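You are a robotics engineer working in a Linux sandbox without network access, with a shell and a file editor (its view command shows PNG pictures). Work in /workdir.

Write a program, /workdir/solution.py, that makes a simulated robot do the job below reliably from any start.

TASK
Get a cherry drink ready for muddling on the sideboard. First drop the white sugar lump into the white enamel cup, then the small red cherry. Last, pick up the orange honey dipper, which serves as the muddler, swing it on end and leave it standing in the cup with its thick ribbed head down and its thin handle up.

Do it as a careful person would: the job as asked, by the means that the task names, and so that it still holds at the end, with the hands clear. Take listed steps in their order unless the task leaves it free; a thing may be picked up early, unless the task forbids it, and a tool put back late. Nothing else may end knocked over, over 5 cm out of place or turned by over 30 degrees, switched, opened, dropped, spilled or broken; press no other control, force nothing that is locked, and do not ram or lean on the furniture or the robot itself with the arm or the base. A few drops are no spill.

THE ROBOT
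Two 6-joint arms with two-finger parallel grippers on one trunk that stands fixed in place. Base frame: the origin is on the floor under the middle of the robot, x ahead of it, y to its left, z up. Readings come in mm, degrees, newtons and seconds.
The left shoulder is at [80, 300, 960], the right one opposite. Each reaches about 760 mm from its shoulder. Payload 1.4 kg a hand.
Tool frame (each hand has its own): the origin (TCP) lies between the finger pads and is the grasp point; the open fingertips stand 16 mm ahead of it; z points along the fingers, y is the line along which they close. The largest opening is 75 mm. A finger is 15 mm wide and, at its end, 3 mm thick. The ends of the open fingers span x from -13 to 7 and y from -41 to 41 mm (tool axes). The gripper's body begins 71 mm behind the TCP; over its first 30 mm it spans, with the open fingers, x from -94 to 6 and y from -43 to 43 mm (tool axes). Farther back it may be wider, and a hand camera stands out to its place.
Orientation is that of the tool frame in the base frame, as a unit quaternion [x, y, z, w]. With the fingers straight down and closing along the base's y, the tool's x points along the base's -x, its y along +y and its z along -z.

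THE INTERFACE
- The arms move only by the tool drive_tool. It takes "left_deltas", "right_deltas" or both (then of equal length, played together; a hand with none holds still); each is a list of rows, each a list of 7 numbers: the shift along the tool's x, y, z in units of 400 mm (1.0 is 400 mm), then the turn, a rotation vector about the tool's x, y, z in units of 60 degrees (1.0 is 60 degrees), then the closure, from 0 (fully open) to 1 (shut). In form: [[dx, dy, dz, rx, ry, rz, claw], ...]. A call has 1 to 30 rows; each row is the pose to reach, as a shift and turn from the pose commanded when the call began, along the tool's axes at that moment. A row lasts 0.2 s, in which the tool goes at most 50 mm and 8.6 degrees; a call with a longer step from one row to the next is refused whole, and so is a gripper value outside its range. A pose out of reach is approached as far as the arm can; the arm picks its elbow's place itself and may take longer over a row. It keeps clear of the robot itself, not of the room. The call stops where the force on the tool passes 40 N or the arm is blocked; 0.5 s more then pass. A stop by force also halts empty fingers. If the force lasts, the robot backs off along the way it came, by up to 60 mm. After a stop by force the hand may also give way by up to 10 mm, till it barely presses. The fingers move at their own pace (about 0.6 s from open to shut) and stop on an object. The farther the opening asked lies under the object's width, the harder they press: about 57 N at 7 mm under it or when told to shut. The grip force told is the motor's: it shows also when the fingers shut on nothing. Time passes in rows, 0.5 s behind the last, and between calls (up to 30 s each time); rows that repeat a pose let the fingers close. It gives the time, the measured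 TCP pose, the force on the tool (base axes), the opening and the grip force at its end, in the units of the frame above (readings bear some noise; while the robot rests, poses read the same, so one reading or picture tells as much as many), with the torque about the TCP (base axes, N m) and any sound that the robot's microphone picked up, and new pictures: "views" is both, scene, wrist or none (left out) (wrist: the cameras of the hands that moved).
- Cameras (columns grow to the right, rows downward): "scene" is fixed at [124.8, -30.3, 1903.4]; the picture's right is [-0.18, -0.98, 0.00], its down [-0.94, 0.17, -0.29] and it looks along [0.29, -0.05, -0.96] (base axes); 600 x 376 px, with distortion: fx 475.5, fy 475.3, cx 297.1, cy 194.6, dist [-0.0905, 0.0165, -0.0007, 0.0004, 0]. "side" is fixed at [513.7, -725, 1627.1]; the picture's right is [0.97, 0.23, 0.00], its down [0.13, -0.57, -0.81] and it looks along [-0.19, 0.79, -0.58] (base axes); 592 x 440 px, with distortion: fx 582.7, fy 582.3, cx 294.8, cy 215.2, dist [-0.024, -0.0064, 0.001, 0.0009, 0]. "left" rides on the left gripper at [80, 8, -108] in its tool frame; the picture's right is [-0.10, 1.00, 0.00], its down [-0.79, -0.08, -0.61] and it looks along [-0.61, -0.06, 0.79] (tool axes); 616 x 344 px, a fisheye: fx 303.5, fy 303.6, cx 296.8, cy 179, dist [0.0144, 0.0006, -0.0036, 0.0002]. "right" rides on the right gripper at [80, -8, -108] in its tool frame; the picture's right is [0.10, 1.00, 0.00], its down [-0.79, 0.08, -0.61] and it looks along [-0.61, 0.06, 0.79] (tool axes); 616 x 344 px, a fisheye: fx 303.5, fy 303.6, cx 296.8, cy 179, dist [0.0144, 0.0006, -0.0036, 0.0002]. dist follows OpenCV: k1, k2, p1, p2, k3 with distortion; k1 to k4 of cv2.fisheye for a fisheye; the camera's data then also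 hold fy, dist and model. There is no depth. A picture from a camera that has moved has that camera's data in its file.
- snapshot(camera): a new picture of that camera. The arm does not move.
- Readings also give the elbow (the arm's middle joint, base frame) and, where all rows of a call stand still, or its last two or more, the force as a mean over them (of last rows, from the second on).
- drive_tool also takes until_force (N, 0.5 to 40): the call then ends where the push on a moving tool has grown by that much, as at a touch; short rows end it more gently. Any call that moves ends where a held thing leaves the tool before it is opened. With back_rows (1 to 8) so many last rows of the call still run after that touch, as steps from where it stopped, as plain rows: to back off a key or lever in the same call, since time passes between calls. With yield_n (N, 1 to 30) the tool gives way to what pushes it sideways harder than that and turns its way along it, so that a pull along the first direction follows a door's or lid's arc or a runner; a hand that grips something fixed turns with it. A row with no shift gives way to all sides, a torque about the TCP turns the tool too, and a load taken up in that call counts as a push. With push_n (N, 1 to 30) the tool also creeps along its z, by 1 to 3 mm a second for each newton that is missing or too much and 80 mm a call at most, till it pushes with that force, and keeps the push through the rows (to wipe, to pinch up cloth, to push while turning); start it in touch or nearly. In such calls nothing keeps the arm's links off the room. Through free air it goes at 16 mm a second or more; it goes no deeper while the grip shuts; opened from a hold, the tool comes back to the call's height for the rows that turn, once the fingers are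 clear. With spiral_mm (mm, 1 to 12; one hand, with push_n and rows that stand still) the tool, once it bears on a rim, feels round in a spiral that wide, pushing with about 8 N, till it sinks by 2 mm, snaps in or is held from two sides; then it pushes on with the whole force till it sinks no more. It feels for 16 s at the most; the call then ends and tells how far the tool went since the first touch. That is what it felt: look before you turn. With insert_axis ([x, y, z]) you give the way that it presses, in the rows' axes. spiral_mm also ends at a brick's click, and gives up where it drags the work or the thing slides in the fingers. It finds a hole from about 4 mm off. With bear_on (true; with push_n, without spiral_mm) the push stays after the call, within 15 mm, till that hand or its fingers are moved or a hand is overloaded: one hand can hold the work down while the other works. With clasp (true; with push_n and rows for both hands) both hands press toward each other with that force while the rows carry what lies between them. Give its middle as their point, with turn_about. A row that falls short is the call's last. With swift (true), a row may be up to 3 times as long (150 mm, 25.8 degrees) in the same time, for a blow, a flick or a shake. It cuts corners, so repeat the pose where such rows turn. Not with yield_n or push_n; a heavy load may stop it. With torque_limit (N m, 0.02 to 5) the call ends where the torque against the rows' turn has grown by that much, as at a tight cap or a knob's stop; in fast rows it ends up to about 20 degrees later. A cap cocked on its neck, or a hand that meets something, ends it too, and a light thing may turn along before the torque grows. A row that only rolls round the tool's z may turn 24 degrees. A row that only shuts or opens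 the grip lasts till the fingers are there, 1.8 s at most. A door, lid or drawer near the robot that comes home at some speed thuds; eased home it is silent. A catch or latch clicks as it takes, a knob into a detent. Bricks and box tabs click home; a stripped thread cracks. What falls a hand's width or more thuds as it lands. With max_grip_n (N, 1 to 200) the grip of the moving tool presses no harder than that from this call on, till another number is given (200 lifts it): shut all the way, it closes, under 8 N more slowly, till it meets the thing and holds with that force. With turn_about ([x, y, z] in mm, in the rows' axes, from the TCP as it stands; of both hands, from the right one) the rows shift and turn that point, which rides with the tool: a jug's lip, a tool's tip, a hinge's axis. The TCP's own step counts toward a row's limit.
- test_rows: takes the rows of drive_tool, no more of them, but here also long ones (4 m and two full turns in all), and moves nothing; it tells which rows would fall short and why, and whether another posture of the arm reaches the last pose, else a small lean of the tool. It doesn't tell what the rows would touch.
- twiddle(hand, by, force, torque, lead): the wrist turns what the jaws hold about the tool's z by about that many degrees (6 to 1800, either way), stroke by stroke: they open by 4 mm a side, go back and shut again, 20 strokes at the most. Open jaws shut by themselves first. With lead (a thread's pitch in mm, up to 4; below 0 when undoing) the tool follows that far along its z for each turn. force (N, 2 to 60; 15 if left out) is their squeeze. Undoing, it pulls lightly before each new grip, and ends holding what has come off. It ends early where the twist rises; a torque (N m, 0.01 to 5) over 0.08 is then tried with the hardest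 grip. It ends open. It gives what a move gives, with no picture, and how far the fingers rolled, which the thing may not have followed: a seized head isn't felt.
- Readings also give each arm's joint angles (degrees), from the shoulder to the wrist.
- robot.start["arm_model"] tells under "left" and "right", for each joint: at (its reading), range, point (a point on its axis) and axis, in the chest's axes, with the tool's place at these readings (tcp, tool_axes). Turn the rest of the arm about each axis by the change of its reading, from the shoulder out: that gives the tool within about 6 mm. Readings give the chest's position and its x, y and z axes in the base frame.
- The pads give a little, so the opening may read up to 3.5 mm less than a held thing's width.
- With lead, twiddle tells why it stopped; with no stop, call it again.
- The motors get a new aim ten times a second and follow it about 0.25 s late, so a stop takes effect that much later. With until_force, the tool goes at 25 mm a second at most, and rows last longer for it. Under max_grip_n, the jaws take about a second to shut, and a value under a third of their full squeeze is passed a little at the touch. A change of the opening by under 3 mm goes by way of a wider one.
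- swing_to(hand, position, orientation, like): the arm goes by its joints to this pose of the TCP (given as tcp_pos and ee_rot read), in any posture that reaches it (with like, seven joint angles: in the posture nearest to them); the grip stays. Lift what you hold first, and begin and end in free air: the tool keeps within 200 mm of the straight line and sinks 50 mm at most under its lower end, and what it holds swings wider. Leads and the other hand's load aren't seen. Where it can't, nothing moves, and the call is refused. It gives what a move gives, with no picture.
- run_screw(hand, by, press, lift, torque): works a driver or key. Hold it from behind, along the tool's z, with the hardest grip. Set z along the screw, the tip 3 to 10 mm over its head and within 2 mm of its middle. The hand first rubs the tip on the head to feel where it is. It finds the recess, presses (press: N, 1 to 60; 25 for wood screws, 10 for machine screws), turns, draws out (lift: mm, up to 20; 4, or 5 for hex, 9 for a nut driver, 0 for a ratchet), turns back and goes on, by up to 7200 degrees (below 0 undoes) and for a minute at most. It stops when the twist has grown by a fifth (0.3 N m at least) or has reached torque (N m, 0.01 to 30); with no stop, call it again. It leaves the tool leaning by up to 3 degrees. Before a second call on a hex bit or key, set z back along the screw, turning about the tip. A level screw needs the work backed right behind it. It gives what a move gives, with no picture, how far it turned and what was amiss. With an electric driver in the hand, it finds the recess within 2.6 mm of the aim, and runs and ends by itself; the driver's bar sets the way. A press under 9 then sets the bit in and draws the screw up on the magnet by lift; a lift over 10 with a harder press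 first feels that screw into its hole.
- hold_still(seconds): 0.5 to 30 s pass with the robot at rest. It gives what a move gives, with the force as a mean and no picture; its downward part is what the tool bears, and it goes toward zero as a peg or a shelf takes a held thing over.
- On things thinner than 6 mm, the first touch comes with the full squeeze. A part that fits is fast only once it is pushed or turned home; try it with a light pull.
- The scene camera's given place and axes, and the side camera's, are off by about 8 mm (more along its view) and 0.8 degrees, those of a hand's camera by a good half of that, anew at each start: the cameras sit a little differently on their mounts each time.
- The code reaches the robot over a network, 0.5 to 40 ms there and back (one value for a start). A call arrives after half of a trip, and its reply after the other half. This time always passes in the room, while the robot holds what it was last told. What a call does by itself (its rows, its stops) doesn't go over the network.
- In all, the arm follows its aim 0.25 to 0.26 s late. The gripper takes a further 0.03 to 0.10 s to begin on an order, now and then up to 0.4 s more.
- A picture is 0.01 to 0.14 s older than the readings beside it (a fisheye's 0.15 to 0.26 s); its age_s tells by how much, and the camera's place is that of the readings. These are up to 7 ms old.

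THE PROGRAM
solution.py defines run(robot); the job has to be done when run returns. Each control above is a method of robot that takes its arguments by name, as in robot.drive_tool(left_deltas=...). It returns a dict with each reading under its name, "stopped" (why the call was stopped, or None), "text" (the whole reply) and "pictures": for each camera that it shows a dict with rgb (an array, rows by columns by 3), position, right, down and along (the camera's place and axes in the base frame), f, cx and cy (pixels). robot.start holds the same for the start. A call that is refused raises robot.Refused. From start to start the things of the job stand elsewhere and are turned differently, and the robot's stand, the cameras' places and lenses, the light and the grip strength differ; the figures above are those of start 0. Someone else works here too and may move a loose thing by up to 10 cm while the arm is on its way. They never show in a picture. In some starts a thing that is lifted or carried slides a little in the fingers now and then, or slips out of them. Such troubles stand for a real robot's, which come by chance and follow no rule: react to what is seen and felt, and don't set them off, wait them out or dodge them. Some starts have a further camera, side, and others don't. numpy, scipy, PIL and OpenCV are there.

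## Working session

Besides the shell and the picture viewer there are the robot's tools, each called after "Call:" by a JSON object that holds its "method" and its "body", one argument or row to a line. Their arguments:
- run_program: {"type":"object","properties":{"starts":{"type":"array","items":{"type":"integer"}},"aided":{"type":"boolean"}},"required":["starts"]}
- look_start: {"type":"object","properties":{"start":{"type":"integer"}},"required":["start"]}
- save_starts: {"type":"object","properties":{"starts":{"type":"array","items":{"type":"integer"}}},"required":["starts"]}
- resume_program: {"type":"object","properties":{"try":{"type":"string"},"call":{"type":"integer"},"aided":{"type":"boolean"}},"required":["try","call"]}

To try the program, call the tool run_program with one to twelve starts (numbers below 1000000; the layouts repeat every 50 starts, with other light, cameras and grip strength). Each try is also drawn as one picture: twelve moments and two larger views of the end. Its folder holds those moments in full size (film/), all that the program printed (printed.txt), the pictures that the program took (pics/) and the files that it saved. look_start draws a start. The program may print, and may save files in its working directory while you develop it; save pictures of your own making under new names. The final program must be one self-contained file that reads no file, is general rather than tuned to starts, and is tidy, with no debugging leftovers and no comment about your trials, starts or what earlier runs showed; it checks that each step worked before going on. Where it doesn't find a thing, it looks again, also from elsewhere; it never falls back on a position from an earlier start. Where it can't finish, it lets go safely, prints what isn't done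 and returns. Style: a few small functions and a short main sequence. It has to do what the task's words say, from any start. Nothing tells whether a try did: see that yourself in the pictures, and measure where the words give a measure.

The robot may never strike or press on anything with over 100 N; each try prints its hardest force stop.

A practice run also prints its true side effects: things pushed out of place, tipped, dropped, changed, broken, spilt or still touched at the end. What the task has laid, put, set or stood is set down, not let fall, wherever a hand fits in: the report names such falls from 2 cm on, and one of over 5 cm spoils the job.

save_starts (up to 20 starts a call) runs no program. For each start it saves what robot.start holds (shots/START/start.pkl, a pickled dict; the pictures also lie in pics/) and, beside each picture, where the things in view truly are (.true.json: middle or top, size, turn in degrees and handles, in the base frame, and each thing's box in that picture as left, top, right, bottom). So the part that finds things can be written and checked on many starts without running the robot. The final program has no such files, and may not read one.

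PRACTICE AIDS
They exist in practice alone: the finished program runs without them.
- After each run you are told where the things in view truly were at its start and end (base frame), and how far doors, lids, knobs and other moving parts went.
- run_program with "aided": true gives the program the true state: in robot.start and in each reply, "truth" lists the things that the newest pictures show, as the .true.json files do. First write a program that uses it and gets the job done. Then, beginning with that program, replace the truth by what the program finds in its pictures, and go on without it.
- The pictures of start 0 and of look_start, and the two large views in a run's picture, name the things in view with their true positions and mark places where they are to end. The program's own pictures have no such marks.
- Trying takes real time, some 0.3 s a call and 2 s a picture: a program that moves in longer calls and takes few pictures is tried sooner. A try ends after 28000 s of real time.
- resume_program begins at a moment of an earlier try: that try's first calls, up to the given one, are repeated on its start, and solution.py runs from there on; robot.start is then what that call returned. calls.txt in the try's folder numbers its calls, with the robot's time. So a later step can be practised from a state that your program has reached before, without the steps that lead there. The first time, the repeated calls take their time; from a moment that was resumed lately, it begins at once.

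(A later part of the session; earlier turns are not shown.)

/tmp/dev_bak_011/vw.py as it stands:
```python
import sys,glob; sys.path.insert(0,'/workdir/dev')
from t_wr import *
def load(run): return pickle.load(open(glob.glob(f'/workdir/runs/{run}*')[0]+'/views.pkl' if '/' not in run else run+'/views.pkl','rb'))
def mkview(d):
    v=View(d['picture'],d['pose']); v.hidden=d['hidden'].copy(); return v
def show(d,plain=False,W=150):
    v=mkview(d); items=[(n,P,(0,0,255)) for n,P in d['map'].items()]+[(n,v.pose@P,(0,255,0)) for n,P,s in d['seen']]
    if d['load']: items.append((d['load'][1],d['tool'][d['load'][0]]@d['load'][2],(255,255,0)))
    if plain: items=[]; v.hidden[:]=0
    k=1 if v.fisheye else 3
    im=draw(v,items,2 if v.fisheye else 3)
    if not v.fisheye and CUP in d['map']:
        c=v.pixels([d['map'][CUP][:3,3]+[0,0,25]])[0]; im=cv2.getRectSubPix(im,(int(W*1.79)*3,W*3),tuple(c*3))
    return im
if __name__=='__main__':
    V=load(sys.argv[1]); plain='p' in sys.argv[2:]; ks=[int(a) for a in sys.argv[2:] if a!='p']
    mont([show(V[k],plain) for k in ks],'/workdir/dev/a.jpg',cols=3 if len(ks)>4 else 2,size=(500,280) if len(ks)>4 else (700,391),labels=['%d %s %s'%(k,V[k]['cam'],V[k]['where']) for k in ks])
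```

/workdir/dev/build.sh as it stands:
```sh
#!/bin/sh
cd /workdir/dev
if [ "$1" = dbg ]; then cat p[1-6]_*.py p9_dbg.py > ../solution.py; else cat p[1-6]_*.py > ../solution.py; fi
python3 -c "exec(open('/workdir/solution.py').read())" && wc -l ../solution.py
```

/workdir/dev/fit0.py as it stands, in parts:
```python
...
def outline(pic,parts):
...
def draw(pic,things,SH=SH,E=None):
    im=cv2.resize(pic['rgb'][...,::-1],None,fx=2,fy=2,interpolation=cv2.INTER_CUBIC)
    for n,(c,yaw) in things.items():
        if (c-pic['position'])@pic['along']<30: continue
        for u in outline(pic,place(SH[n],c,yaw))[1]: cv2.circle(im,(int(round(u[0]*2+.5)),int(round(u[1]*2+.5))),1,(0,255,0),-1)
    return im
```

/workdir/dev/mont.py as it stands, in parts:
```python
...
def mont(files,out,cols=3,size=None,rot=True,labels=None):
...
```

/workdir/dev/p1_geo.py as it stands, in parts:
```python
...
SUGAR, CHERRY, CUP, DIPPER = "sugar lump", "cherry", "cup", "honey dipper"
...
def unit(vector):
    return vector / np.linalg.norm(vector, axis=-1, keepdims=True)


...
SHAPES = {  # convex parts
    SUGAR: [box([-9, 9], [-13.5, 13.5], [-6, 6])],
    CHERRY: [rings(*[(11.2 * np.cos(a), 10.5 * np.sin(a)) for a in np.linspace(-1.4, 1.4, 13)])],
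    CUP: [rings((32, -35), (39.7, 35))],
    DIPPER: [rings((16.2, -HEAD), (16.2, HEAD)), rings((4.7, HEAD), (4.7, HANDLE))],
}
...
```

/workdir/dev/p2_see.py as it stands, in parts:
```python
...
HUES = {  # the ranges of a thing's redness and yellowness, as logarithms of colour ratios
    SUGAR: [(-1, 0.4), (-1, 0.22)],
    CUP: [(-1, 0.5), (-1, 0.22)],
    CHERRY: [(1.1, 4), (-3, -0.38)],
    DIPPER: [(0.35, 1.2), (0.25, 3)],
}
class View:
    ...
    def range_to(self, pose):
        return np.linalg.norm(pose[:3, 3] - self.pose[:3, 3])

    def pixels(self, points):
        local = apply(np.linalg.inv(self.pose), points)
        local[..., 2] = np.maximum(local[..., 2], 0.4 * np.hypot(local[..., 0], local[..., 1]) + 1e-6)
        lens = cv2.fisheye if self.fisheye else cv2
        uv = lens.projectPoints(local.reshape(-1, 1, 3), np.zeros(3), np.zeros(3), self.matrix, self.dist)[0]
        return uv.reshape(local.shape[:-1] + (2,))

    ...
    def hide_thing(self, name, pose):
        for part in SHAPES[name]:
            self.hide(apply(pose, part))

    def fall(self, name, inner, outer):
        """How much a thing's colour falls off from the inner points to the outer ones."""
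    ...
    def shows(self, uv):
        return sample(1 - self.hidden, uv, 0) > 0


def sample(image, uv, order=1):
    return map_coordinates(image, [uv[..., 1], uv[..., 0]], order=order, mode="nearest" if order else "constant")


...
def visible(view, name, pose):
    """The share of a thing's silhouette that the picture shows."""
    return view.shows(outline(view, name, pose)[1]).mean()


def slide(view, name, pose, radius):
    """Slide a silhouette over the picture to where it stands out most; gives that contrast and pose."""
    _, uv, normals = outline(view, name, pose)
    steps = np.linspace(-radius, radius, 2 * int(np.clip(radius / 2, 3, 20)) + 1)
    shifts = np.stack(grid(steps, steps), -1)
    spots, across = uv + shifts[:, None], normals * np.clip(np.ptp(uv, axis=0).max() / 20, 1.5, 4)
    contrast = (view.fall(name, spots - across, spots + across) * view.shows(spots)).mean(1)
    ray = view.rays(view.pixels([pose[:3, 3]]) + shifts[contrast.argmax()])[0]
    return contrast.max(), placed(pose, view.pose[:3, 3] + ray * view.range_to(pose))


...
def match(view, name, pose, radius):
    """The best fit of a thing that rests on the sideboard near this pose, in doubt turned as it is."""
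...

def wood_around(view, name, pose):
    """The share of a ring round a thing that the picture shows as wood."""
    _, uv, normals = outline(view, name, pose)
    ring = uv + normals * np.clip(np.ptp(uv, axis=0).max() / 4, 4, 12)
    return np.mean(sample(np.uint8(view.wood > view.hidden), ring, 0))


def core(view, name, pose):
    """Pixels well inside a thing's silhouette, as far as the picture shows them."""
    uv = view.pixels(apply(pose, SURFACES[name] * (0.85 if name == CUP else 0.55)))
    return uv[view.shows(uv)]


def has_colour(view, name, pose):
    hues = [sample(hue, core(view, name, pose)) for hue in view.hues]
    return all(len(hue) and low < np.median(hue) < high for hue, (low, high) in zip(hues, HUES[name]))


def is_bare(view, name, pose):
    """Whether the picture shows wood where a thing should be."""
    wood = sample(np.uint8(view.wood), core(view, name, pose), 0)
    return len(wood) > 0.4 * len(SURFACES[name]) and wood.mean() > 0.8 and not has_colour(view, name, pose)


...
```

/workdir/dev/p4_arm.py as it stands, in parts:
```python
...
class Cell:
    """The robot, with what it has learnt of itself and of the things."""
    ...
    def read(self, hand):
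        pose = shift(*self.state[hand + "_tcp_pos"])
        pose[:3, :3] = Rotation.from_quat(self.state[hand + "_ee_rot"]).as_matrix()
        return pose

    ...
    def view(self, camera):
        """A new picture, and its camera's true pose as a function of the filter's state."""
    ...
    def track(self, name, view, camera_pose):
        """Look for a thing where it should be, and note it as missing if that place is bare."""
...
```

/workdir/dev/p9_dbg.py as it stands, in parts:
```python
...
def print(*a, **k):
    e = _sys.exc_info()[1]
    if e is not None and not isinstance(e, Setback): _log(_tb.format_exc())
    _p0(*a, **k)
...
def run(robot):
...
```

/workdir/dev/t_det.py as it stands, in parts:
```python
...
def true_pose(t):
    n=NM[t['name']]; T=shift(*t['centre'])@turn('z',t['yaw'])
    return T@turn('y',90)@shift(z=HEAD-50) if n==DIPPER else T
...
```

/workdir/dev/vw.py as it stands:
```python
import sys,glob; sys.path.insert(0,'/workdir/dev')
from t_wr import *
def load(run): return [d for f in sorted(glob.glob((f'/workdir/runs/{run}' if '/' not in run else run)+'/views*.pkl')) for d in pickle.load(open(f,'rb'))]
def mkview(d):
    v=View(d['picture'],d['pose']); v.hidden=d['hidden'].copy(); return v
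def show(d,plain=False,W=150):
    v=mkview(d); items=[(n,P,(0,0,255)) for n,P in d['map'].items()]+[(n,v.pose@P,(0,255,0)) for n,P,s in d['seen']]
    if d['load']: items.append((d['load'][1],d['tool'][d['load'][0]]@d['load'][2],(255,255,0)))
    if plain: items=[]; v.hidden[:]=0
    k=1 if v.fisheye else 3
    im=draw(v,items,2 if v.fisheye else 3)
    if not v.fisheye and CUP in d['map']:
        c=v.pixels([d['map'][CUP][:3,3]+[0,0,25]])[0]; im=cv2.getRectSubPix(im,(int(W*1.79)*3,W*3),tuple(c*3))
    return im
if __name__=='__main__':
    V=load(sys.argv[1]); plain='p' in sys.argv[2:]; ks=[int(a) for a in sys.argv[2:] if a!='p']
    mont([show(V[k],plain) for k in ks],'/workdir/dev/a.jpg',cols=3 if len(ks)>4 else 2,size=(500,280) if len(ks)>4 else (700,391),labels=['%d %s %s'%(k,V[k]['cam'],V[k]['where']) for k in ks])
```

View /workdir/dev/a.jpg

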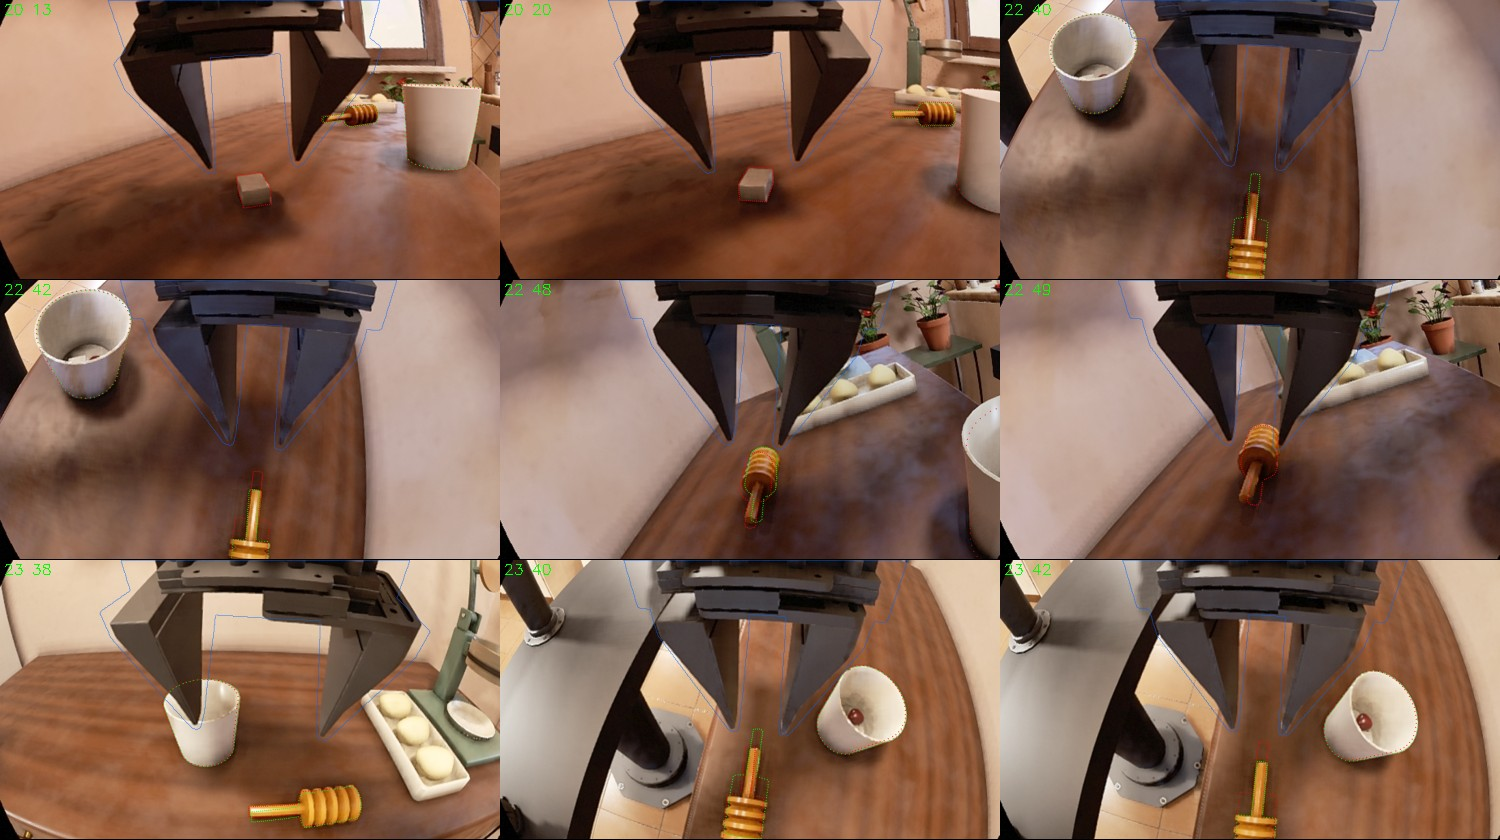

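```bash
cd /workdir; cat dev/t_wr.py | head -30; cat > dev/t_trk.py <<'E'
"""Replays track() on saved views: counts confirmed / unconfirmed / missing / far-off, against the truth."""
import sys,glob; sys.path.insert(0,'/workdir/dev')
from vw import *
for f in('p3_map','p4_arm'): exec(open(f'/workdir/dev/{f}.py').read())
from collections import Counter
from multiprocessing import Pool
class FM:
    def __init__(s,P): s.P=P; s.seen=None
    def pose(s,n): return s.P
    def sighted(s,n,seen,v,cp): s.seen=seen; return True
def job(run):
    V=load(run); C=Counter(); out=[]
    for k,d in enumerate(V):
        if not d['map'] or d['where'].startswith('is_in_cup'): continue
        v=mkview(d)
        if d['load']: v.hide_thing(d['load'][1],d['tool'][d['load'][0]]@d['load'][2])
        for n in sorted(d['map'],key=lambda n:v.range_to(d['map'][n])):
            P=d['map'][n]; t=d['truth'].get(n)
            if t is None or np.linalg.norm(true_pose(t)[:2,3]-P[:2,3])>28: continue
            later=[e['map'][n] for e in V[k:k+8] if n in e['map'] and e['truth'][n]['centre']==t['centre']]; ref=np.median([e[:3,3] for e in later],0)
            c=Cell.__new__(Cell); c.map=FM(P); c.missing=set(); vis=visible(v,n,P)>.55
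            ok=c.track(n,v,None); key=n[:3]+('W' if v.fisheye else 'S')
            if ok:
                ray=unit(c.map.seen.pose[:3,3]-v.pose[:3,3]); e=np.linalg.norm(np.cross(ray,P[:3,3]-v.pose[:3,3])); C[key,'ok']+=1
                if e>10 and k>9 and 'bring_in' not in d['where'] or e>45: C[key,'far']+=1; out.append((run[-11:],k,n[:3],'far %.0f s%.2f'%(e,c.map.seen.support)))
            elif c.missing: C[key,'MISS']+=1; out.append((run[-11:],k,n[:3],'missing'))
            elif vis: C[key,'un']+=1; out+=[(run[-11:],k,n[:3],'unconfirmed r%.0f'%v.range_to(P))]*(v.range_to(P)<260)
            v.hide_thing(n,P)
    return C,out
if __name__=='__main__':
    runs=sorted({r for a in sys.argv[1:] for r in glob.glob('/workdir/runs/'+a+'*') if glob.glob(r+'/views*.pkl')})
    R=Pool(2).map(job,runs,1); C=sum([r[0] for r in R],Counter())
    for key in sorted({k[0] for k in C}): print(key,{k[1]:x for k,x in C.items() if k[0]==key})
    print(*[' '.join(map(str,o)) for o in sum([r[1] for r in R],[])[:60]],sep='; ')
E
time python3 dev/t_trk.py 017; python3 - <<'E'
import sys; sys.path.insert(0,'/workdir/dev')
from vw import *
V=load('017_start20')
for k in (11,12,13,19,20,21):
    d=V[k]; v=mkview(d); P=d['map'][SUGAR]; s=match(v,SUGAR,P,36); _,uv,nr=outline(v,SUGAR,s.pose); ring=uv+nr*10
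    print(k,round(s.support,2),[np.median(sample(h,core(v,SUGAR,s.pose))).round(2) for h in v.hues+(v.likeness[SUGAR],)],[np.median(sample(h,ring)).round(2) for h in v.hues+(v.likeness[SUGAR],)])
E
```

```text
import sys,json,pickle,time; sys.path.insert(0,'/workdir/dev')
from t_det import *
from mont import mont
def tool_of(r,h):
    T=np.eye(4); T[:3,:3]=Rotation.from_quat(r[h+'_ee_rot']).as_matrix(); T[:3,3]=r[h+'_tcp_pos']; return T
def wrist_view(r,h,offset=np.zeros(3)):
    p=r['pictures'][h]; T=tool_of(r,h); C=campose(p); C[:3,3]+=T[:3,:3]@offset
    v=View(p,C)
    for s in(1,-1): v.hide(apply(T,finger(s,r[h+'_gripper_width'])))
    v.hide(apply(T,PALM))
    return v,T
def draw(v,items,k=2):
    im=cv2.resize(np.clip(255*(v.rgb/255)**0.7,0,255).astype(np.uint8)[...,::-1],None,fx=k,fy=k,interpolation=cv2.INTER_CUBIC)
    cs,_=cv2.findContours(cv2.resize(v.hidden,None,fx=k,fy=k,interpolation=cv2.INTER_NEAREST),cv2.RETR_LIST,cv2.CHAIN_APPROX_NONE)
    cv2.drawContours(im,cs,-1,(255,100,0),1)
    for n,pose,col in items:
        for u in outline(v,n,pose)[1]: cv2.circle(im,tuple(((u+.5)*k-.5).round().astype(int).tolist()),1,col,-1)
    return np.ascontiguousarray(im[::-1,::-1]) if v.fisheye else im
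if __name__=='__main__':
  np.set_printoptions(precision=2,suppress=True)
  log=pickle.load(open(sys.argv[1],'rb')); ims=[]
  for tag,r in log[1:]:
    for h in HANDS:
      if h not in r.get('pictures',{}): continue
      v,T=wrist_view(r,h); items=[]
      tips=apply(T,[(FINGERTIP+[0,r[h+'_gripper_width']/2,0])*[1,s,1] for s in(1,-1)])
      o=fingertip_offset(v,tips); print(tag,h,'mount',None if o is None else T[:3,:3].T@o)
      for t in r['truth']:
        if t['name'] not in NM: continue
        n=NM[t['name']]; P=true_pose(t); t0=time.time()
11 1.0 [np.float32(0.16), np.float32(0.03), np.float32(1.97)] [np.float32(0.81), np.float32(0.13), np.float32(0.7)]
12 0.82 [np.float32(0.24), np.float32(0.06), np.float32(1.79)] [np.float32(0.78), np.float32(0.12), np.float32(0.7)]
13 0.95 [np.float32(0.43), np.float32(0.09), np.float32(1.34)] [np.float32(0.89), np.float32(0.08), np.float32(0.23)]
19 1.0 [np.float32(0.38), np.float32(0.09), np.float32(1.49)] [np.float32(1.0), np.float32(0.11), np.float32(0.15)]
20 1.0 [np.float32(0.43), np.float32(0.09), np.float32(1.34)] [np.float32(0.91), np.float32(-0.01), np.float32(0.21)]
21 1.0 [np.float32(0.08), np.float32(0.07), np.float32(2.06)] [np.float32(0.74), np.float32(0.25), np.float32(0.79)]multiprocessing.pool.RemoteTraceback: 
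"""
Traceback (most recent call last):
  File "/workdir/dev/t_trk.py", line 27, in job
    elif vis: C[key,'un']+=1; out+=[(run[-11:],k,n[:3],'unconfirmed r%.0f'%v.range_to(P))]*(v.range_to(P)<260)
                                   ~~~~~~~~~~~~~~~~~~~~~~~~~~~~~~~~~~~~~~~~~~~~~~~~~~~~~~~^^~~~~~~~~~~~~~~~~~~
TypeError: can't multiply sequence by non-int of type 'numpy.bool'
"""

The above exception was the direct cause of the following exception:

Traceback (most recent call last):
  File "/workdir/dev/t_trk.py", line 32, in <module>
    R=Pool(2).map(job,runs,1); C=sum([r[0] for r in R],Counter())
TypeError: can't multiply sequence by non-int of type 'numpy.bool'

real	0m3.855s
user	0m7.305s
sys	0m0.251s
```

```bash
cd /workdir; sed -i 's/\*(v.range_to(P)<260)/*int(v.range_to(P)<260)/' dev/t_trk.py; python3 dev/t_trk.py 017; python3 - <<'E'
import sys; sys.path.insert(0,'/workdir/dev'); from ed import *
cut(S,"def wood_around(","def core(",'''def around(view, name, pose):
    """Pixels on a ring round a thing."""
    _, uv, normals = outline(view, name, pose)
    return uv + normals * np.clip(np.ptp(uv, axis=0).max() / 4, 4, 12)


def wood_around(view, name, pose):
    return np.mean(sample(np.uint8(view.wood > view.hidden), around(view, name, pose), 0))


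''')
cut(S,"def has_colour(","def is_bare(",'''def has_colour(view, name, pose):
    hues = [sample(hue, core(view, name, pose)) for hue in view.hues]
    if name in (SUGAR, CUP):  # in a shadow, white takes on the tint of the wood
        hues[0] -= max(np.median(sample(view.hues[0], around(view, name, pose))) - 0.7, 0)
    return all(len(hue) and low < np.median(hue) < high for hue, (low, high) in zip(hues, HUES[name]))


''')
sub(S,"""    contrast = (view.fall(name, spots - across, spots + across) * view.shows(spots)).mean(1)
""","""    shown = view.shows(spots)
    contrast = (view.fall(name, spots - across, spots + across) * shown).mean(1) / np.maximum(shown.mean(1), 0.55)
""")
E
echo; python3 dev/t_trk.py 017
```

```text
cheS {'ok': 15}
cheW {'ok': 61, 'un': 2}
cupS {'ok': 43}
cupW {'ok': 138, 'un': 2}
honS {'ok': 37, 'far': 2}
honW {'ok': 126, 'far': 7, 'un': 2, 'MISS': 1}
sugS {'ok': 5}
sugW {'ok': 31, 'MISS': 2, 'un': 1}
017_start15 50 hon far 16 s1.00; 017_start15 51 hon far 16 s0.89; 017_start20 13 sug missing; 017_start20 19 cup unconfirmed r219; 017_start20 20 sug missing; 017_start20 31 sug unconfirmed r155; 017_start20 44 che unconfirmed r159; 017_start20 57 hon unconfirmed r150; 017_start22 27 che unconfirmed r155; 017_start22 40 hon far 18 s0.70; 017_start22 42 hon far 20 s0.63; 017_start22 44 hon far 17 s0.61; 017_start22 46 hon far 16 s0.62; 017_start22 49 hon missing; 017_start23 14 cup unconfirmed r260; 017_start23 40 hon far 17 s0.54; 017_start23 41 hon far 15 s0.94; 017_start23 42 hon far 21 s0.93; 017_start23 44 hon unconfirmed r239

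cheS {'ok': 15}
cheW {'ok': 61, 'un': 2}
cupS {'ok': 43}
cupW {'ok': 139, 'un': 1}
honS {'ok': 37, 'far': 2}
honW {'ok': 127, 'far': 4, 'un': 1, 'MISS': 1}
sugS {'ok': 5}
sugW {'ok': 33, 'un': 1}
017_start15 50 hon far 16 s1.00; 017_start15 51 hon far 16 s0.89; 017_start20 19 cup unconfirmed r219; 017_start20 31 sug unconfirmed r155; 017_start20 44 che unconfirmed r159; 017_start20 57 hon unconfirmed r150; 017_start22 27 che unconfirmed r155; 017_start22 42 hon far 20 s0.63; 017_start22 46 hon far 16 s0.62; 017_start22 49 hon missing; 017_start23 41 hon far 15 s0.94; 017_start23 42 hon far 21 s0.93
```

```bash
cd /workdir; cat > dev/why.py <<'E'
import sys; sys.path.insert(0,'/workdir/dev')
from vw import *
ims=[];lab=[];cache={}
for a in sys.argv[1:]:
    r,k,n=a.split(':'); V=cache.setdefault(r,None) or load(r.replace('_','_start')); cache={r:V}; d=V[int(k)]; n=[m for m in SHAPES if m.startswith(n)][0]; v=mkview(d); P=d['map'][n]
    if d['load']: v.hide_thing(d['load'][1],d['tool'][d['load'][0]]@d['load'][2])
    s=match(v,n,P,36 if v.fisheye else 12); c=core(v,n,s.pose)
    print(a,d['where'],'sup %.2f vis %.2f'%(s.support,visible(v,n,s.pose)),'hue',[round(float(np.median(sample(h,c))),2) for h in v.hues],has_colour(v,n,s.pose),'bare',is_bare(v,n,P))
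    im=draw(v,[(n,P,(0,0,255)),(n,s.pose,(0,255,0))],3); u=v.pixels([P[:3,3]])[0]*3
    if v.fisheye: u=np.array(im.shape[1::-1])-u
    ims.append(cv2.getRectSubPix(im,(420,420) if n!=CUP else (700,700),tuple(u))); lab.append(a)
mont(ims,'/workdir/dev/a.jpg',cols=5,size=(300,300),labels=lab)
E
python3 dev/why.py 017_20:31:sug 017_20:44:che 017_20:57:hon 017_22:27:che 017_22:49:hon
```

```text
017_20:31:sug look<take_hold<pick_up sup 0.36 vis 1.00 hue [0.48, 0.06] False bare False
017_20:44:che look<take_hold<pick_up sup 0.37 vis 1.00 hue [1.4, -0.43] True bare False
017_20:57:hon look<take_hold<pick_up sup 0.47 vis 1.00 hue [0.86, 0.64] True bare False
017_22:27:che look<take_hold<pick_up sup 0.69 vis 1.00 hue [0.78, -0.46] False bare False
017_22:49:hon look<take_hold<pick_up sup 0.68 vis 0.88 hue [1.2, 0.26] False bare True
```

View /workdir/dev/a.jpg

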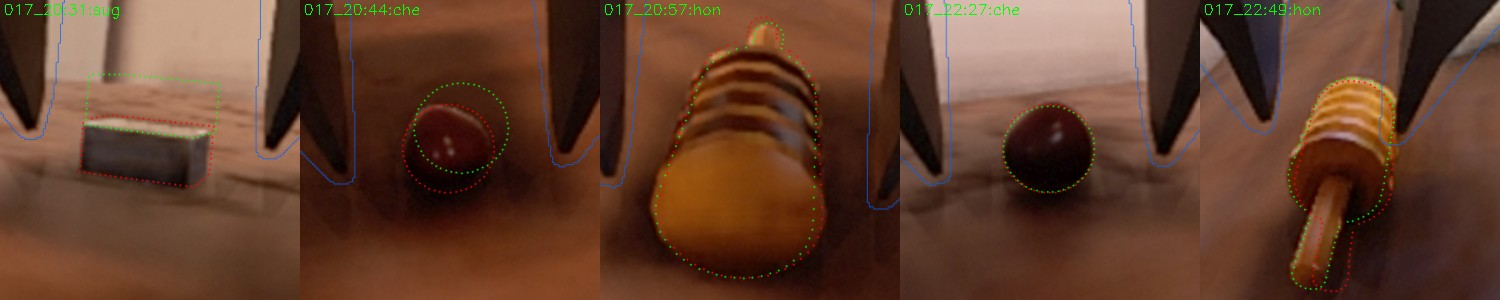

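```bash
cd /workdir; sed -i 's/DIPPER: \[(0.35, 1.2), (0.25, 3)\]/DIPPER: [(0.35, 1.35), (0.23, 3)]/' dev/p2_see.py; sh dev/build.sh dbg; python3 dev/t_det.py 2>&1 | tail -8; python3 dev/t_fp.py 017_start20 017_start22 017_start23 017_start15
```

```text
1427 ../solution.py
 [[ 3.56  0.    0.5   1.    1.    0.85]
 [12.57  0.    0.8   1.02  1.    1.  ]
 [22.84  0.    1.    1.03  1.    1.  ]]
honey dipperscene 40 
 [[ 0.52  0.    0.9   1.    1.    0.81]
 [11.54  0.39  0.99  1.02  1.    1.  ]
 [27.39  2.5   1.    1.04  1.    1.  ]]
27.60313105583191
[('che false', 13), ('che n', 491), ('che true', 76), ('cup false', 44), ('cup false col', 34), ('cup n', 499), ('cup true', 183), ('hon false', 29), ('hon false col', 9), ('hon n', 499), ('hon true', 162), ('hon true badcol', 2), ('sug false', 58), ('sug false col', 28), ('sug n', 494), ('sug true', 36)]
017_start20 34 left honey dipper [ 296. -433.  917.] 0.71 [542.0, -195.0, 906.0]
017_start20 36 left honey dipper [ 298. -440.  908.] 0.76 [542.0, -195.0, 906.0]
017_start20 51 left sugar lump [ 352. -404.  899.] 0.75 [447.0, -37.0, 900.0]
017_start20 59 left honey dipper [ 303. -433.  923.] 0.68 [450.0, -154.0, 996.0]
017_start20 71 left honey dipper [ 303. -436.  912.] 0.82 [331.0, -24.0, 1052.0]
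017_start20 73 left honey dipper [ 310. -443.  925.] 0.72 [431.0, -33.0, 1035.0]
017_start20 87 left honey dipper [ 304. -432.  924.] 0.88 [336.0, -20.0, 1048.0]
017_start20 89 left honey dipper [ 311. -449.  924.] 0.82 [432.0, -34.0, 1034.0]
017_start20 91 left honey dipper [ 700. -331.  912.] 0.82 [454.0, -31.0, 956.0]
017_start20 92 right honey dipper [692. 220. 914.] 0.59 [454.0, -31.0, 956.0]
017_start20 93 left honey dipper [ 703. -333.  912.] 0.83 [454.0, -31.0, 956.0]
017_start22 65 right honey dipper [591. 145. 899.] 0.78 [395.0, -76.0, 956.0]
```

Call:
{"method": "run_program", "body": {
  "starts": [24,25,26,27,28,29,30,31],
  "aided": true
}}

```text
start 24: the program ran to its end; ended at 237 s after 230 calls; force stops 0; side effects: none; picture: runs/018_start24/film.png
truly, at the start (base frame, mm): sugar lump middle [561.0, -11.0, 896.0], turned 56.0 degrees; enamel cup middle [394.0, -125.0, 925.0], turned 59.0 degrees; cherry middle [526.0, 189.0, 900.0], turned 167.0 degrees; honey dipper middle [617.0, -99.0, 906.0], turned 37.0 degrees; boiled potato middle [436.0, -440.0, 913.0], turned 72.0 degrees; boiled potato dish middle [496.0, -440.0, 902.0], turned -90.0 degrees; boiled potato middle [496.0, -440.0, 913.0], turned 99.0 degrees; right sideboard drawer middle [488.0, -420.0, 774.0], slid to 0.0 (shut 0.0, open 256.0); left sideboard drawer middle [488.0, 120.0, 774.0], slid to 0.0 (shut 0.0, open 256.0); boiled potato middle [556.0, -440.0, 913.0], turned 81.0 degrees; ricer saucer middle [513.0, -590.0, 910.0], turned -90.0 degrees; potato ricer middle [529.0, -590.0, 983.0], turned -90.0 degrees
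truly, at the end (base frame, mm): sugar lump middle [410.0, -143.0, 900.0], turned -27.0 degrees; enamel cup middle [399.0, -133.0, 925.0], turned 61.0 degrees; cherry middle [390.0, -127.0, 902.0], turned 87.0 degrees; honey dipper middle [416.0, -136.0, 958.0], turned 0.0 degrees; boiled potato middle [436.0, -440.0, 913.0], turned 72.0 degrees; boiled potato middle [496.0, -440.0, 913.0], turned 99.0 degrees; boiled potato dish middle [496.0, -440.0, 902.0], turned -90.0 degrees; boiled potato middle [556.0, -440.0, 913.0], turned 81.0 degrees; left sideboard drawer middle [488.0, 120.0, 774.0], slid to 0.0 (shut 0.0, open 256.0); right sideboard drawer middle [488.0, -420.0, 774.0], slid to 0.0 (shut 0.0, open 256.0)
truly, parts that move: right sideboard drawer slides from 0 (shut) to 256 (open) mm: 0 at the start, 0 to 0 on the way, 0 at the end; left sideboard drawer slides from 0 (shut) to 256 (open) mm: 0 at the start, 0 to 0 on the way, 0 at the end; bay leaf drawer slides from 0 (shut) to 98 (open) mm: 0 at the start, 0 to 0 on the way, 0 at the end; star anise drawer slides from 0 (shut) to 98 (open) mm: 0 at the start, 0 to 0 on the way, 0 at the end; cinnamon drawer slides from 0 (shut) to 98 (open) mm: 0 at the start, 0 to 0 on the way, 0 at the end; potato ricer lever turns from 0 (shut) to 98 (open) degrees: 98 at the start, 98 to 98 on the way, 98 at the end; vanilla drawer slides from 0 (shut) to 98 (open) mm: 0 at the start, 0 to 0 on the way, 0 at the end; nutmeg drawer slides from 0 (shut) to 98 (open) mm: 0 at the start, 0 to 0 on the way, 0 at the end

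start 25: the program ran to its end; ended at 317 s after 311 calls; force stops 0; side effects: none; picture: runs/018_start25/film.png
truly, at the start (base frame, mm): sugar lump middle [517.0, 255.0, 896.0], turned -105.0 degrees; enamel cup middle [547.0, 51.0, 925.0], turned -89.0 degrees; cherry middle [683.0, 73.0, 900.0], turned -27.0 degrees; honey dipper middle [647.0, -154.0, 906.0], turned 77.0 degrees; boiled potato middle [486.0, -340.0, 913.0], turned 72.0 degrees; boiled potato dish middle [546.0, -340.0, 902.0], turned -90.0 degrees; boiled potato middle [546.0, -340.0, 913.0], turned 99.0 degrees; right sideboard drawer middle [538.0, -320.0, 774.0], slid to 0.0 (shut 0.0, open 256.0); left sideboard drawer middle [538.0, 220.0, 774.0], slid to 0.0 (shut 0.0, open 256.0); boiled potato middle [606.0, -340.0, 913.0], turned 81.0 degrees; ricer saucer middle [563.0, -490.0, 910.0], turned -90.0 degrees; potato ricer middle [579.0, -490.0, 983.0], turned -90.0 degrees
truly, at the end (base frame, mm): sugar lump middle [568.0, 50.0, 900.0], turned -119.0 degrees; enamel cup middle [557.0, 57.0, 925.0], turned -89.0 degrees; cherry middle [542.0, 44.0, 904.0], turned -49.0 degrees; honey dipper middle [568.0, 59.0, 956.0], turned 64.0 degrees; boiled potato middle [486.0, -340.0, 913.0], turned 72.0 degrees; boiled potato middle [546.0, -340.0, 913.0], turned 99.0 degrees; boiled potato dish middle [546.0, -340.0, 902.0], turned -90.0 degrees; boiled potato middle [606.0, -340.0, 913.0], turned 81.0 degrees; left sideboard drawer middle [538.0, 220.0, 774.0], slid to 0.0 (shut 0.0, open 256.0); right sideboard drawer middle [538.0, -320.0, 774.0], slid to 0.0 (shut 0.0, open 256.0); ricer saucer middle [563.0, -490.0, 910.0], turned -90.0 degrees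; potato ricer middle [579.0, -490.0, 983.0], turned -90.0 degrees
truly, parts that move: right sideboard drawer slides from 0 (shut) to 256 (open) mm: 0 at the start, 0 to 0 on the way, 0 at the end; left sideboard drawer slides from 0 (shut) to 256 (open) mm: 0 at the start, 0 to 0 on the way, 0 at the end; bay leaf drawer slides from 0 (shut) to 98 (open) mm: 0 at the start, 0 to 0 on the way, 0 at the end; potato ricer lever turns from 0 (shut) to 98 (open) degrees: 98 at the start, 98 to 98 on the way, 98 at the end; vanilla drawer slides from 0 (shut) to 98 (open) mm: 0 at the start, 0 to 0 on the way, 0 at the end; star anise drawer slides from 0 (shut) to 98 (open) mm: 0 at the start, 0 to 0 on the way, 0 at the end; nutmeg drawer slides from 0 (shut) to 98 (open) mm: 0 at the start, 0 to 0 on the way, 0 at the end; cinnamon drawer slides from 0 (shut) to 98 (open) mm: 0 at the start, 0 to 0 on the way, 0 at the end
Trying again: the sugar lump is not where it was.
Trying again: the honey dipper is not where it was.

start 26: the program ran to its end; ended at 170 s after 165 calls; force stops 0; side effects: honey dipper was dragged, not carried; picture: runs/018_start26/film.png
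truly, at the start (base frame, mm): sugar lump middle [699.0, 122.0, 896.0], turned -164.0 degrees; enamel cup middle [484.0, 72.0, 925.0], turned -18.0 degrees; cherry middle [503.0, 233.0, 900.0], turned -95.0 degrees; honey dipper middle [649.0, -197.0, 906.0], turned 126.0 degrees; boiled potato middle [536.0, -340.0, 913.0], turned 72.0 degrees; boiled potato dish middle [596.0, -340.0, 902.0], turned -90.0 degrees; boiled potato middle [596.0, -340.0, 913.0], turned 99.0 degrees; right sideboard drawer middle [588.0, -320.0, 774.0], slid to 0.0 (shut 0.0, open 256.0); left sideboard drawer middle [588.0, 220.0, 774.0], slid to 0.0 (shut 0.0, open 256.0); boiled potato middle [656.0, -340.0, 913.0], turned 81.0 degrees; ricer saucer middle [613.0, -490.0, 910.0], turned -90.0 degrees; potato ricer middle [629.0, -490.0, 983.0], turned -90.0 degrees
truly, at the end (base frame, mm): sugar lump middle [493.0, 58.0, 900.0], turned 123.0 degrees; enamel cup middle [484.0, 72.0, 925.0], turned -18.0 degrees; cherry middle [500.0, 83.0, 906.0], turned -14.0 degrees; honey dipper middle [736.0, -198.0, 906.0], turned 101.0 degrees; boiled potato middle [536.0, -340.0, 913.0], turned 72.0 degrees; boiled potato middle [596.0, -340.0, 913.0], turned 99.0 degrees; boiled potato dish middle [596.0, -340.0, 902.0], turned -90.0 degrees; left sideboard drawer middle [588.0, 220.0, 774.0], slid to 0.0 (shut 0.0, open 256.0); boiled potato middle [656.0, -340.0, 913.0], turned 81.0 degrees
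truly, parts that move: right sideboard drawer slides from 0 (shut) to 256 (open) mm: 0 at the start, 0 to 0 on the way, 0 at the end; left sideboard drawer slides from 0 (shut) to 256 (open) mm: 0 at the start, 0 to 0 on the way, 0 at the end; potato ricer lever turns from 0 (shut) to 98 (open) degrees: 98 at the start, 98 to 98 on the way, 98 at the end; nutmeg drawer slides from 0 (shut) to 98 (open) mm: 0 at the start, 0 to 0 on the way, 0 at the end; bay leaf drawer slides from 0 (shut) to 98 (open) mm: 0 at the start, 0 to 0 on the way, 0 at the end; cinnamon drawer slides from 0 (shut) to 98 (open) mm: 0 at the start, 0 to 0 on the way, 0 at the end; star anise drawer slides from 0 (shut) to 98 (open) mm: 0 at the start, 0 to 0 on the way, 0 at the end; vanilla drawer slides from 0 (shut) to 98 (open) mm: 0 at the start, 0 to 0 on the way, 0 at the end
Trying again: the honey dipper is not where it was.
Not done: the honey dipper is not in the cup.

start 27: the program ran to its end; ended at 232 s after 236 calls; force stops 0; side effects: none; picture: runs/018_start27/film.png
truly, at the start (base frame, mm): sugar lump middle [511.0, 159.0, 896.0], turned 11.0 degrees; enamel cup middle [596.0, 98.0, 925.0], turned -70.0 degrees; cherry middle [400.0, 211.0, 900.0], turned 32.0 degrees; honey dipper middle [591.0, -115.0, 906.0], turned -18.0 degrees; boiled potato middle [436.0, -290.0, 913.0], turned 72.0 degrees; boiled potato dish middle [496.0, -290.0, 902.0], turned -90.0 degrees; boiled potato middle [496.0, -290.0, 913.0], turned 99.0 degrees; right sideboard drawer middle [488.0, -270.0, 774.0], slid to 0.0 (shut 0.0, open 256.0); left sideboard drawer middle [488.0, 270.0, 774.0], slid to 0.0 (shut 0.0, open 256.0); ricer saucer middle [513.0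, -440.0, 910.0], turned -90.0 degrees; boiled potato middle [556.0, -290.0, 913.0], turned 81.0 degrees; potato ricer middle [529.0, -440.0, 983.0], turned -90.0 degrees
truly, at the end (base frame, mm): sugar lump middle [611.0, 96.0, 900.0], turned 59.0 degrees; enamel cup middle [602.0, 99.0, 925.0], turned -73.0 degrees; cherry middle [586.0, 110.0, 905.0], turned 103.0 degrees; honey dipper middle [612.0, 98.0, 956.0], turned 6.0 degrees; boiled potato middle [436.0, -290.0, 913.0], turned 72.0 degrees; boiled potato middle [496.0, -290.0, 913.0], turned 99.0 degrees; boiled potato dish middle [496.0, -290.0, 902.0], turned -90.0 degrees; boiled potato middle [556.0, -290.0, 913.0], turned 81.0 degrees; left sideboard drawer middle [488.0, 270.0, 774.0], slid to 0.0 (shut 0.0, open 256.0); ricer saucer middle [513.0, -440.0, 910.0], turned -90.0 degrees; potato ricer middle [529.0, -440.0, 983.0], turned -90.0 degrees; right sideboard drawer middle [488.0, -270.0, 774.0], slid to 0.0 (shut 0.0, open 256.0); potato ricer lever middle [621.0, -440.0, 1211.0], turned to 98.0 degrees (shut 0.0, open 98.0)
truly, parts that move: right sideboard drawer slides from 0 (shut) to 256 (open) mm: 0 at the start, 0 to 0 on the way, 0 at the end; left sideboard drawer slides from 0 (shut) to 256 (open) mm: 0 at the start, 0 to 0 on the way, 0 at the end; potato ricer lever turns from 0 (shut) to 98 (open) degrees: 98 at the start, 98 to 98 on the way, 98 at the end; bay leaf drawer slides from 0 (shut) to 98 (open) mm: 0 at the start, 0 to 0 on the way, 0 at the end; nutmeg drawer slides from 0 (shut) to 98 (open) mm: 0 at the start, 0 to 0 on the way, 0 at the end; vanilla drawer slides from 0 (shut) to 98 (open) mm: 0 at the start, 0 to 0 on the way, 0 at the end; star anise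 drawer slides from 0 (shut) to 98 (open) mm: 0 at the start, 0 to 0 on the way, 0 at the end; cinnamon drawer slides from 0 (shut) to 98 (open) mm: 0 at the start, 0 to 0 on the way, 0 at the end

start 28: the program ran to its end; ended at 233 s after 240 calls; force stops 0; side effects: none; picture: runs/018_start28/film.png
truly, at the start (base frame, mm): sugar lump middle [524.0, 255.0, 896.0], turned -153.0 degrees; enamel cup middle [532.0, 57.0, 925.0], turned 74.0 degrees; cherry middle [491.0, 202.0, 900.0], turned -84.0 degrees; honey dipper middle [433.0, -216.0, 906.0], turned -144.0 degrees; boiled potato middle [436.0, -340.0, 913.0], turned 72.0 degrees; boiled potato dish middle [496.0, -340.0, 902.0], turned -90.0 degrees; boiled potato middle [496.0, -340.0, 913.0], turned 99.0 degrees; right sideboard drawer middle [488.0, -320.0, 774.0], slid to 0.0 (shut 0.0, open 256.0); left sideboard drawer middle [488.0, 220.0, 774.0], slid to 0.0 (shut 0.0, open 256.0); boiled potato middle [556.0, -340.0, 913.0], turned 81.0 degrees; ricer saucer middle [513.0, -490.0, 910.0], turned -90.0 degrees; potato ricer middle [529.0, -490.0, 983.0], turned -90.0 degrees
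truly, at the end (base frame, mm): sugar lump middle [551.0, 48.0, 900.0], turned 148.0 degrees; enamel cup middle [537.0, 57.0, 925.0], turned 77.0 degrees; cherry middle [524.0, 61.0, 905.0], turned -71.0 degrees; honey dipper middle [548.0, 69.0, 959.0], turned 22.0 degrees; boiled potato middle [436.0, -340.0, 913.0], turned 72.0 degrees; boiled potato middle [496.0, -340.0, 913.0], turned 99.0 degrees; boiled potato dish middle [496.0, -340.0, 902.0], turned -90.0 degrees; boiled potato middle [556.0, -340.0, 913.0], turned 81.0 degrees; left sideboard drawer middle [488.0, 220.0, 774.0], slid to 0.0 (shut 0.0, open 256.0); right sideboard drawer middle [488.0, -320.0, 774.0], slid to 0.0 (shut 0.0, open 256.0); ricer saucer middle [513.0, -490.0, 910.0], turned -90.0 degrees; potato ricer middle [529.0, -490.0, 983.0], turned -90.0 degrees
truly, parts that move: right sideboard drawer slides from 0 (shut) to 256 (open) mm: 0 at the start, 0 to 0 on the way, 0 at the end; left sideboard drawer slides from 0 (shut) to 256 (open) mm: 0 at the start, 0 to 0 on the way, 0 at the end; potato ricer lever turns from 0 (shut) to 98 (open) degrees: 98 at the start, 98 to 98 on the way, 98 at the end; bay leaf drawer slides from 0 (shut) to 98 (open) mm: 0 at the start, 0 to 0 on the way, 0 at the end; nutmeg drawer slides from 0 (shut) to 98 (open) mm: 0 at the start, 0 to 0 on the way, 0 at the end; vanilla drawer slides from 0 (shut) to 98 (open) mm: 0 at the start, 0 to 0 on the way, 0 at the end; star anise drawer slides from 0 (shut) to 98 (open) mm: 0 at the start, 0 to 0 on the way, 0 at the end; cinnamon drawer slides from 0 (shut) to 98 (open) mm: 0 at the start, 0 to 0 on the way, 0 at the end
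Trying again: the sugar lump is not where it was.

start 29: the program ran to its end; ended at 246 s after 245 calls; force stops 0; side effects: none; picture: runs/018_start29/film.png
truly, at the start (base frame, mm): sugar lump middle [474.0, 155.0, 896.0], turned -82.0 degrees; enamel cup middle [633.0, 25.0, 925.0], turned 12.0 degrees; cherry middle [612.0, 292.0, 900.0], turned -6.0 degrees; honey dipper middle [514.0, -89.0, 906.0], turned -36.0 degrees; boiled potato middle [486.0, -340.0, 913.0], turned 72.0 degrees; boiled potato dish middle [546.0, -340.0, 902.0], turned -90.0 degrees; boiled potato middle [546.0, -340.0, 913.0], turned 99.0 degrees; right sideboard drawer middle [538.0, -320.0, 774.0], slid to 0.0 (shut 0.0, open 256.0); left sideboard drawer middle [538.0, 220.0, 774.0], slid to 0.0 (shut 0.0, open 256.0); boiled potato middle [606.0, -340.0, 913.0], turned 81.0 degrees; ricer saucer middle [563.0, -490.0, 910.0], turned -90.0 degrees; potato ricer middle [579.0, -490.0, 983.0], turned -90.0 degrees
truly, at the end (base frame, mm): sugar lump middle [627.0, 24.0, 900.0], turned -177.0 degrees; enamel cup middle [633.0, 25.0, 925.0], turned 12.0 degrees; cherry middle [652.0, 24.0, 902.0], turned -109.0 degrees; honey dipper middle [624.0, 22.0, 956.0], turned -164.0 degrees; boiled potato middle [486.0, -340.0, 913.0], turned 72.0 degrees; boiled potato middle [546.0, -340.0, 913.0], turned 99.0 degrees; boiled potato dish middle [546.0, -340.0, 902.0], turned -90.0 degrees; boiled potato middle [606.0, -340.0, 913.0], turned 81.0 degrees; left sideboard drawer middle [538.0, 220.0, 774.0], slid to 0.0 (shut 0.0, open 256.0); right sideboard drawer middle [538.0, -320.0, 774.0], slid to 0.0 (shut 0.0, open 256.0); ricer saucer middle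 [563.0, -490.0, 910.0], turned -90.0 degrees; potato ricer middle [579.0, -490.0, 983.0], turned -90.0 degrees
truly, parts that move: right sideboard drawer slides from 0 (shut) to 256 (open) mm: 0 at the start, 0 to 0 on the way, 0 at the end; left sideboard drawer slides from 0 (shut) to 256 (open) mm: 0 at the start, 0 to 0 on the way, 0 at the end; bay leaf drawer slides from 0 (shut) to 98 (open) mm: 0 at the start, 0 to 0 on the way, 0 at the end; potato ricer lever turns from 0 (shut) to 98 (open) degrees: 98 at the start, 98 to 98 on the way, 98 at the end; vanilla drawer slides from 0 (shut) to 98 (open) mm: 0 at the start, 0 to 0 on the way, 0 at the end; star anise drawer slides from 0 (shut) to 98 (open) mm: 0 at the start, 0 to 0 on the way, 0 at the end; nutmeg drawer slides from 0 (shut) to 98 (open) mm: 0 at the start, 0 to 0 on the way, 0 at the end; cinnamon drawer slides from 0 (shut) to 98 (open) mm: 0 at the start, 0 to 0 on the way, 0 at the end

start 30: the program ran to its end; ended at 190 s after 194 calls; force stops 0; side effects: none; picture: runs/018_start30/film.png
truly, at the start (base frame, mm): sugar lump middle [426.0, -17.0, 896.0], turned -162.0 degrees; enamel cup middle [636.0, -3.0, 925.0], turned -60.0 degrees; cherry middle [663.0, 176.0, 900.0], turned -14.0 degrees; honey dipper middle [408.0, -196.0, 906.0], turned -107.0 degrees; boiled potato middle [436.0, -390.0, 913.0], turned 72.0 degrees; boiled potato dish middle [496.0, -390.0, 902.0], turned -90.0 degrees; boiled potato middle [496.0, -390.0, 913.0], turned 99.0 degrees; right sideboard drawer middle [488.0, -370.0, 774.0], slid to 0.0 (shut 0.0, open 256.0); left sideboard drawer middle [488.0, 170.0, 774.0], slid to 0.0 (shut 0.0, open 256.0); boiled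 potato middle [556.0, -390.0, 913.0], turned 81.0 degrees; ricer saucer middle [513.0, -540.0, 910.0], turned -90.0 degrees; potato ricer middle [529.0, -540.0, 983.0], turned -90.0 degrees
truly, at the end (base frame, mm): sugar lump middle [619.0, -16.0, 907.0], turned -51.0 degrees; enamel cup middle [635.0, -2.0, 925.0], turned -60.0 degrees; cherry middle [647.0, -9.0, 904.0], turned 94.0 degrees; honey dipper middle [637.0, 16.0, 964.0], turned 52.0 degrees; boiled potato middle [436.0, -390.0, 913.0], turned 72.0 degrees; boiled potato middle [496.0, -390.0, 913.0], turned 99.0 degrees; boiled potato dish middle [496.0, -390.0, 902.0], turned -90.0 degrees; boiled potato middle [556.0, -390.0, 913.0], turned 81.0 degrees; left sideboard drawer middle [488.0, 170.0, 774.0], slid to 0.0 (shut 0.0, open 256.0); right sideboard drawer middle [488.0, -370.0, 774.0], slid to 0.0 (shut 0.0, open 256.0); ricer saucer middle [513.0, -540.0, 910.0], turned -90.0 degrees; potato ricer middle [529.0, -540.0, 983.0], turned -90.0 degrees
truly, parts that move: right sideboard drawer slides from 0 (shut) to 256 (open) mm: 0 at the start, 0 to 0 on the way, 0 at the end; left sideboard drawer slides from 0 (shut) to 256 (open) mm: 0 at the start, 0 to 0 on the way, 0 at the end; potato ricer lever turns from 0 (shut) to 98 (open) degrees: 98 at the start, 98 to 98 on the way, 98 at the end; bay leaf drawer slides from 0 (shut) to 98 (open) mm: 0 at the start, 0 to 0 on the way, 0 at the end; star anise drawer slides from 0 (shut) to 98 (open) mm: 0 at the start, 0 to 0 on the way, 0 at the end; vanilla drawer slides from 0 (shut) to 98 (open) mm: 0 at the start, 0 to 0 on the way, 0 at the end; cinnamon drawer slides from 0 (shut) to 98 (open) mm: 0 at the start, 0 to 0 on the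 way, 0 at the end; nutmeg drawer slides from 0 (shut) to 98 (open) mm: 0 at the start, 0 to 0 on the way, 0 at the end

start 31: the program ran to its end; ended at 181 s after 178 calls; force stops 0; side effects: none; picture: runs/018_start31/film.png
truly, at the start (base frame, mm): sugar lump middle [384.0, 143.0, 896.0], turned 22.0 degrees; enamel cup middle [458.0, 35.0, 925.0], turned 46.0 degrees; cherry middle [498.0, 292.0, 900.0], turned 8.0 degrees; honey dipper middle [580.0, -10.0, 906.0], turned 95.0 degrees; boiled potato dish middle [496.0, -340.0, 902.0], turned -90.0 degrees; boiled potato middle [496.0, -340.0, 913.0], turned 99.0 degrees; right sideboard drawer middle [488.0, -320.0, 774.0], slid to 0.0 (shut 0.0, open 256.0); left sideboard drawer middle [488.0, 220.0, 774.0], slid to 0.0 (shut 0.0, open 256.0); boiled potato middle [556.0, -340.0, 913.0], turned 81.0 degrees; ricer saucer middle [513.0, -490.0, 910.0], turned -90.0 degrees; potato ricer middle [529.0, -490.0, 983.0], turned -90.0 degrees
truly, at the end (base frame, mm): sugar lump middle [470.0, 47.0, 903.0], turned 104.0 degrees; enamel cup middle [462.0, 35.0, 925.0], turned 46.0 degrees; cherry middle [452.0, 23.0, 902.0], turned 155.0 degrees; honey dipper middle [476.0, 33.0, 961.0], turned -49.0 degrees; boiled potato middle [436.0, -340.0, 913.0], turned 72.0 degrees; boiled potato middle [496.0, -340.0, 913.0], turned 99.0 degrees; boiled potato dish middle [496.0, -340.0, 902.0], turned -90.0 degrees; boiled potato middle [556.0, -340.0, 913.0], turned 81.0 degrees; left sideboard drawer middle [488.0, 220.0, 774.0], slid to 0.0 (shut 0.0, open 256.0); right sideboard drawer middle [488.0, -320.0, 774.0], slid to 0.0 (shut 0.0, open 256.0); ricer saucer middle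 [513.0, -490.0, 910.0], turned -90.0 degrees; potato ricer middle [529.0, -490.0, 983.0], turned -90.0 degrees
truly, parts that move: right sideboard drawer slides from 0 (shut) to 256 (open) mm: 0 at the start, 0 to 0 on the way, 0 at the end; left sideboard drawer slides from 0 (shut) to 256 (open) mm: 0 at the start, 0 to 0 on the way, 0 at the end; potato ricer lever turns from 0 (shut) to 98 (open) degrees: 98 at the start, 98 to 98 on the way, 98 at the end; bay leaf drawer slides from 0 (shut) to 98 (open) mm: 0 at the start, 0 to 0 on the way, 0 at the end; nutmeg drawer slides from 0 (shut) to 98 (open) mm: 0 at the start, 0 to 0 on the way, 0 at the end; vanilla drawer slides from 0 (shut) to 98 (open) mm: 0 at the start, 0 to 0 on the way, 0 at the end; star anise drawer slides from 0 (shut) to 98 (open) mm: 0 at the start, 0 to 0 on the way, 0 at the end; cinnamon drawer slides from 0 (shut) to 98 (open) mm: 0 at the start, 0 to 0 on the way, 0 at the end
```

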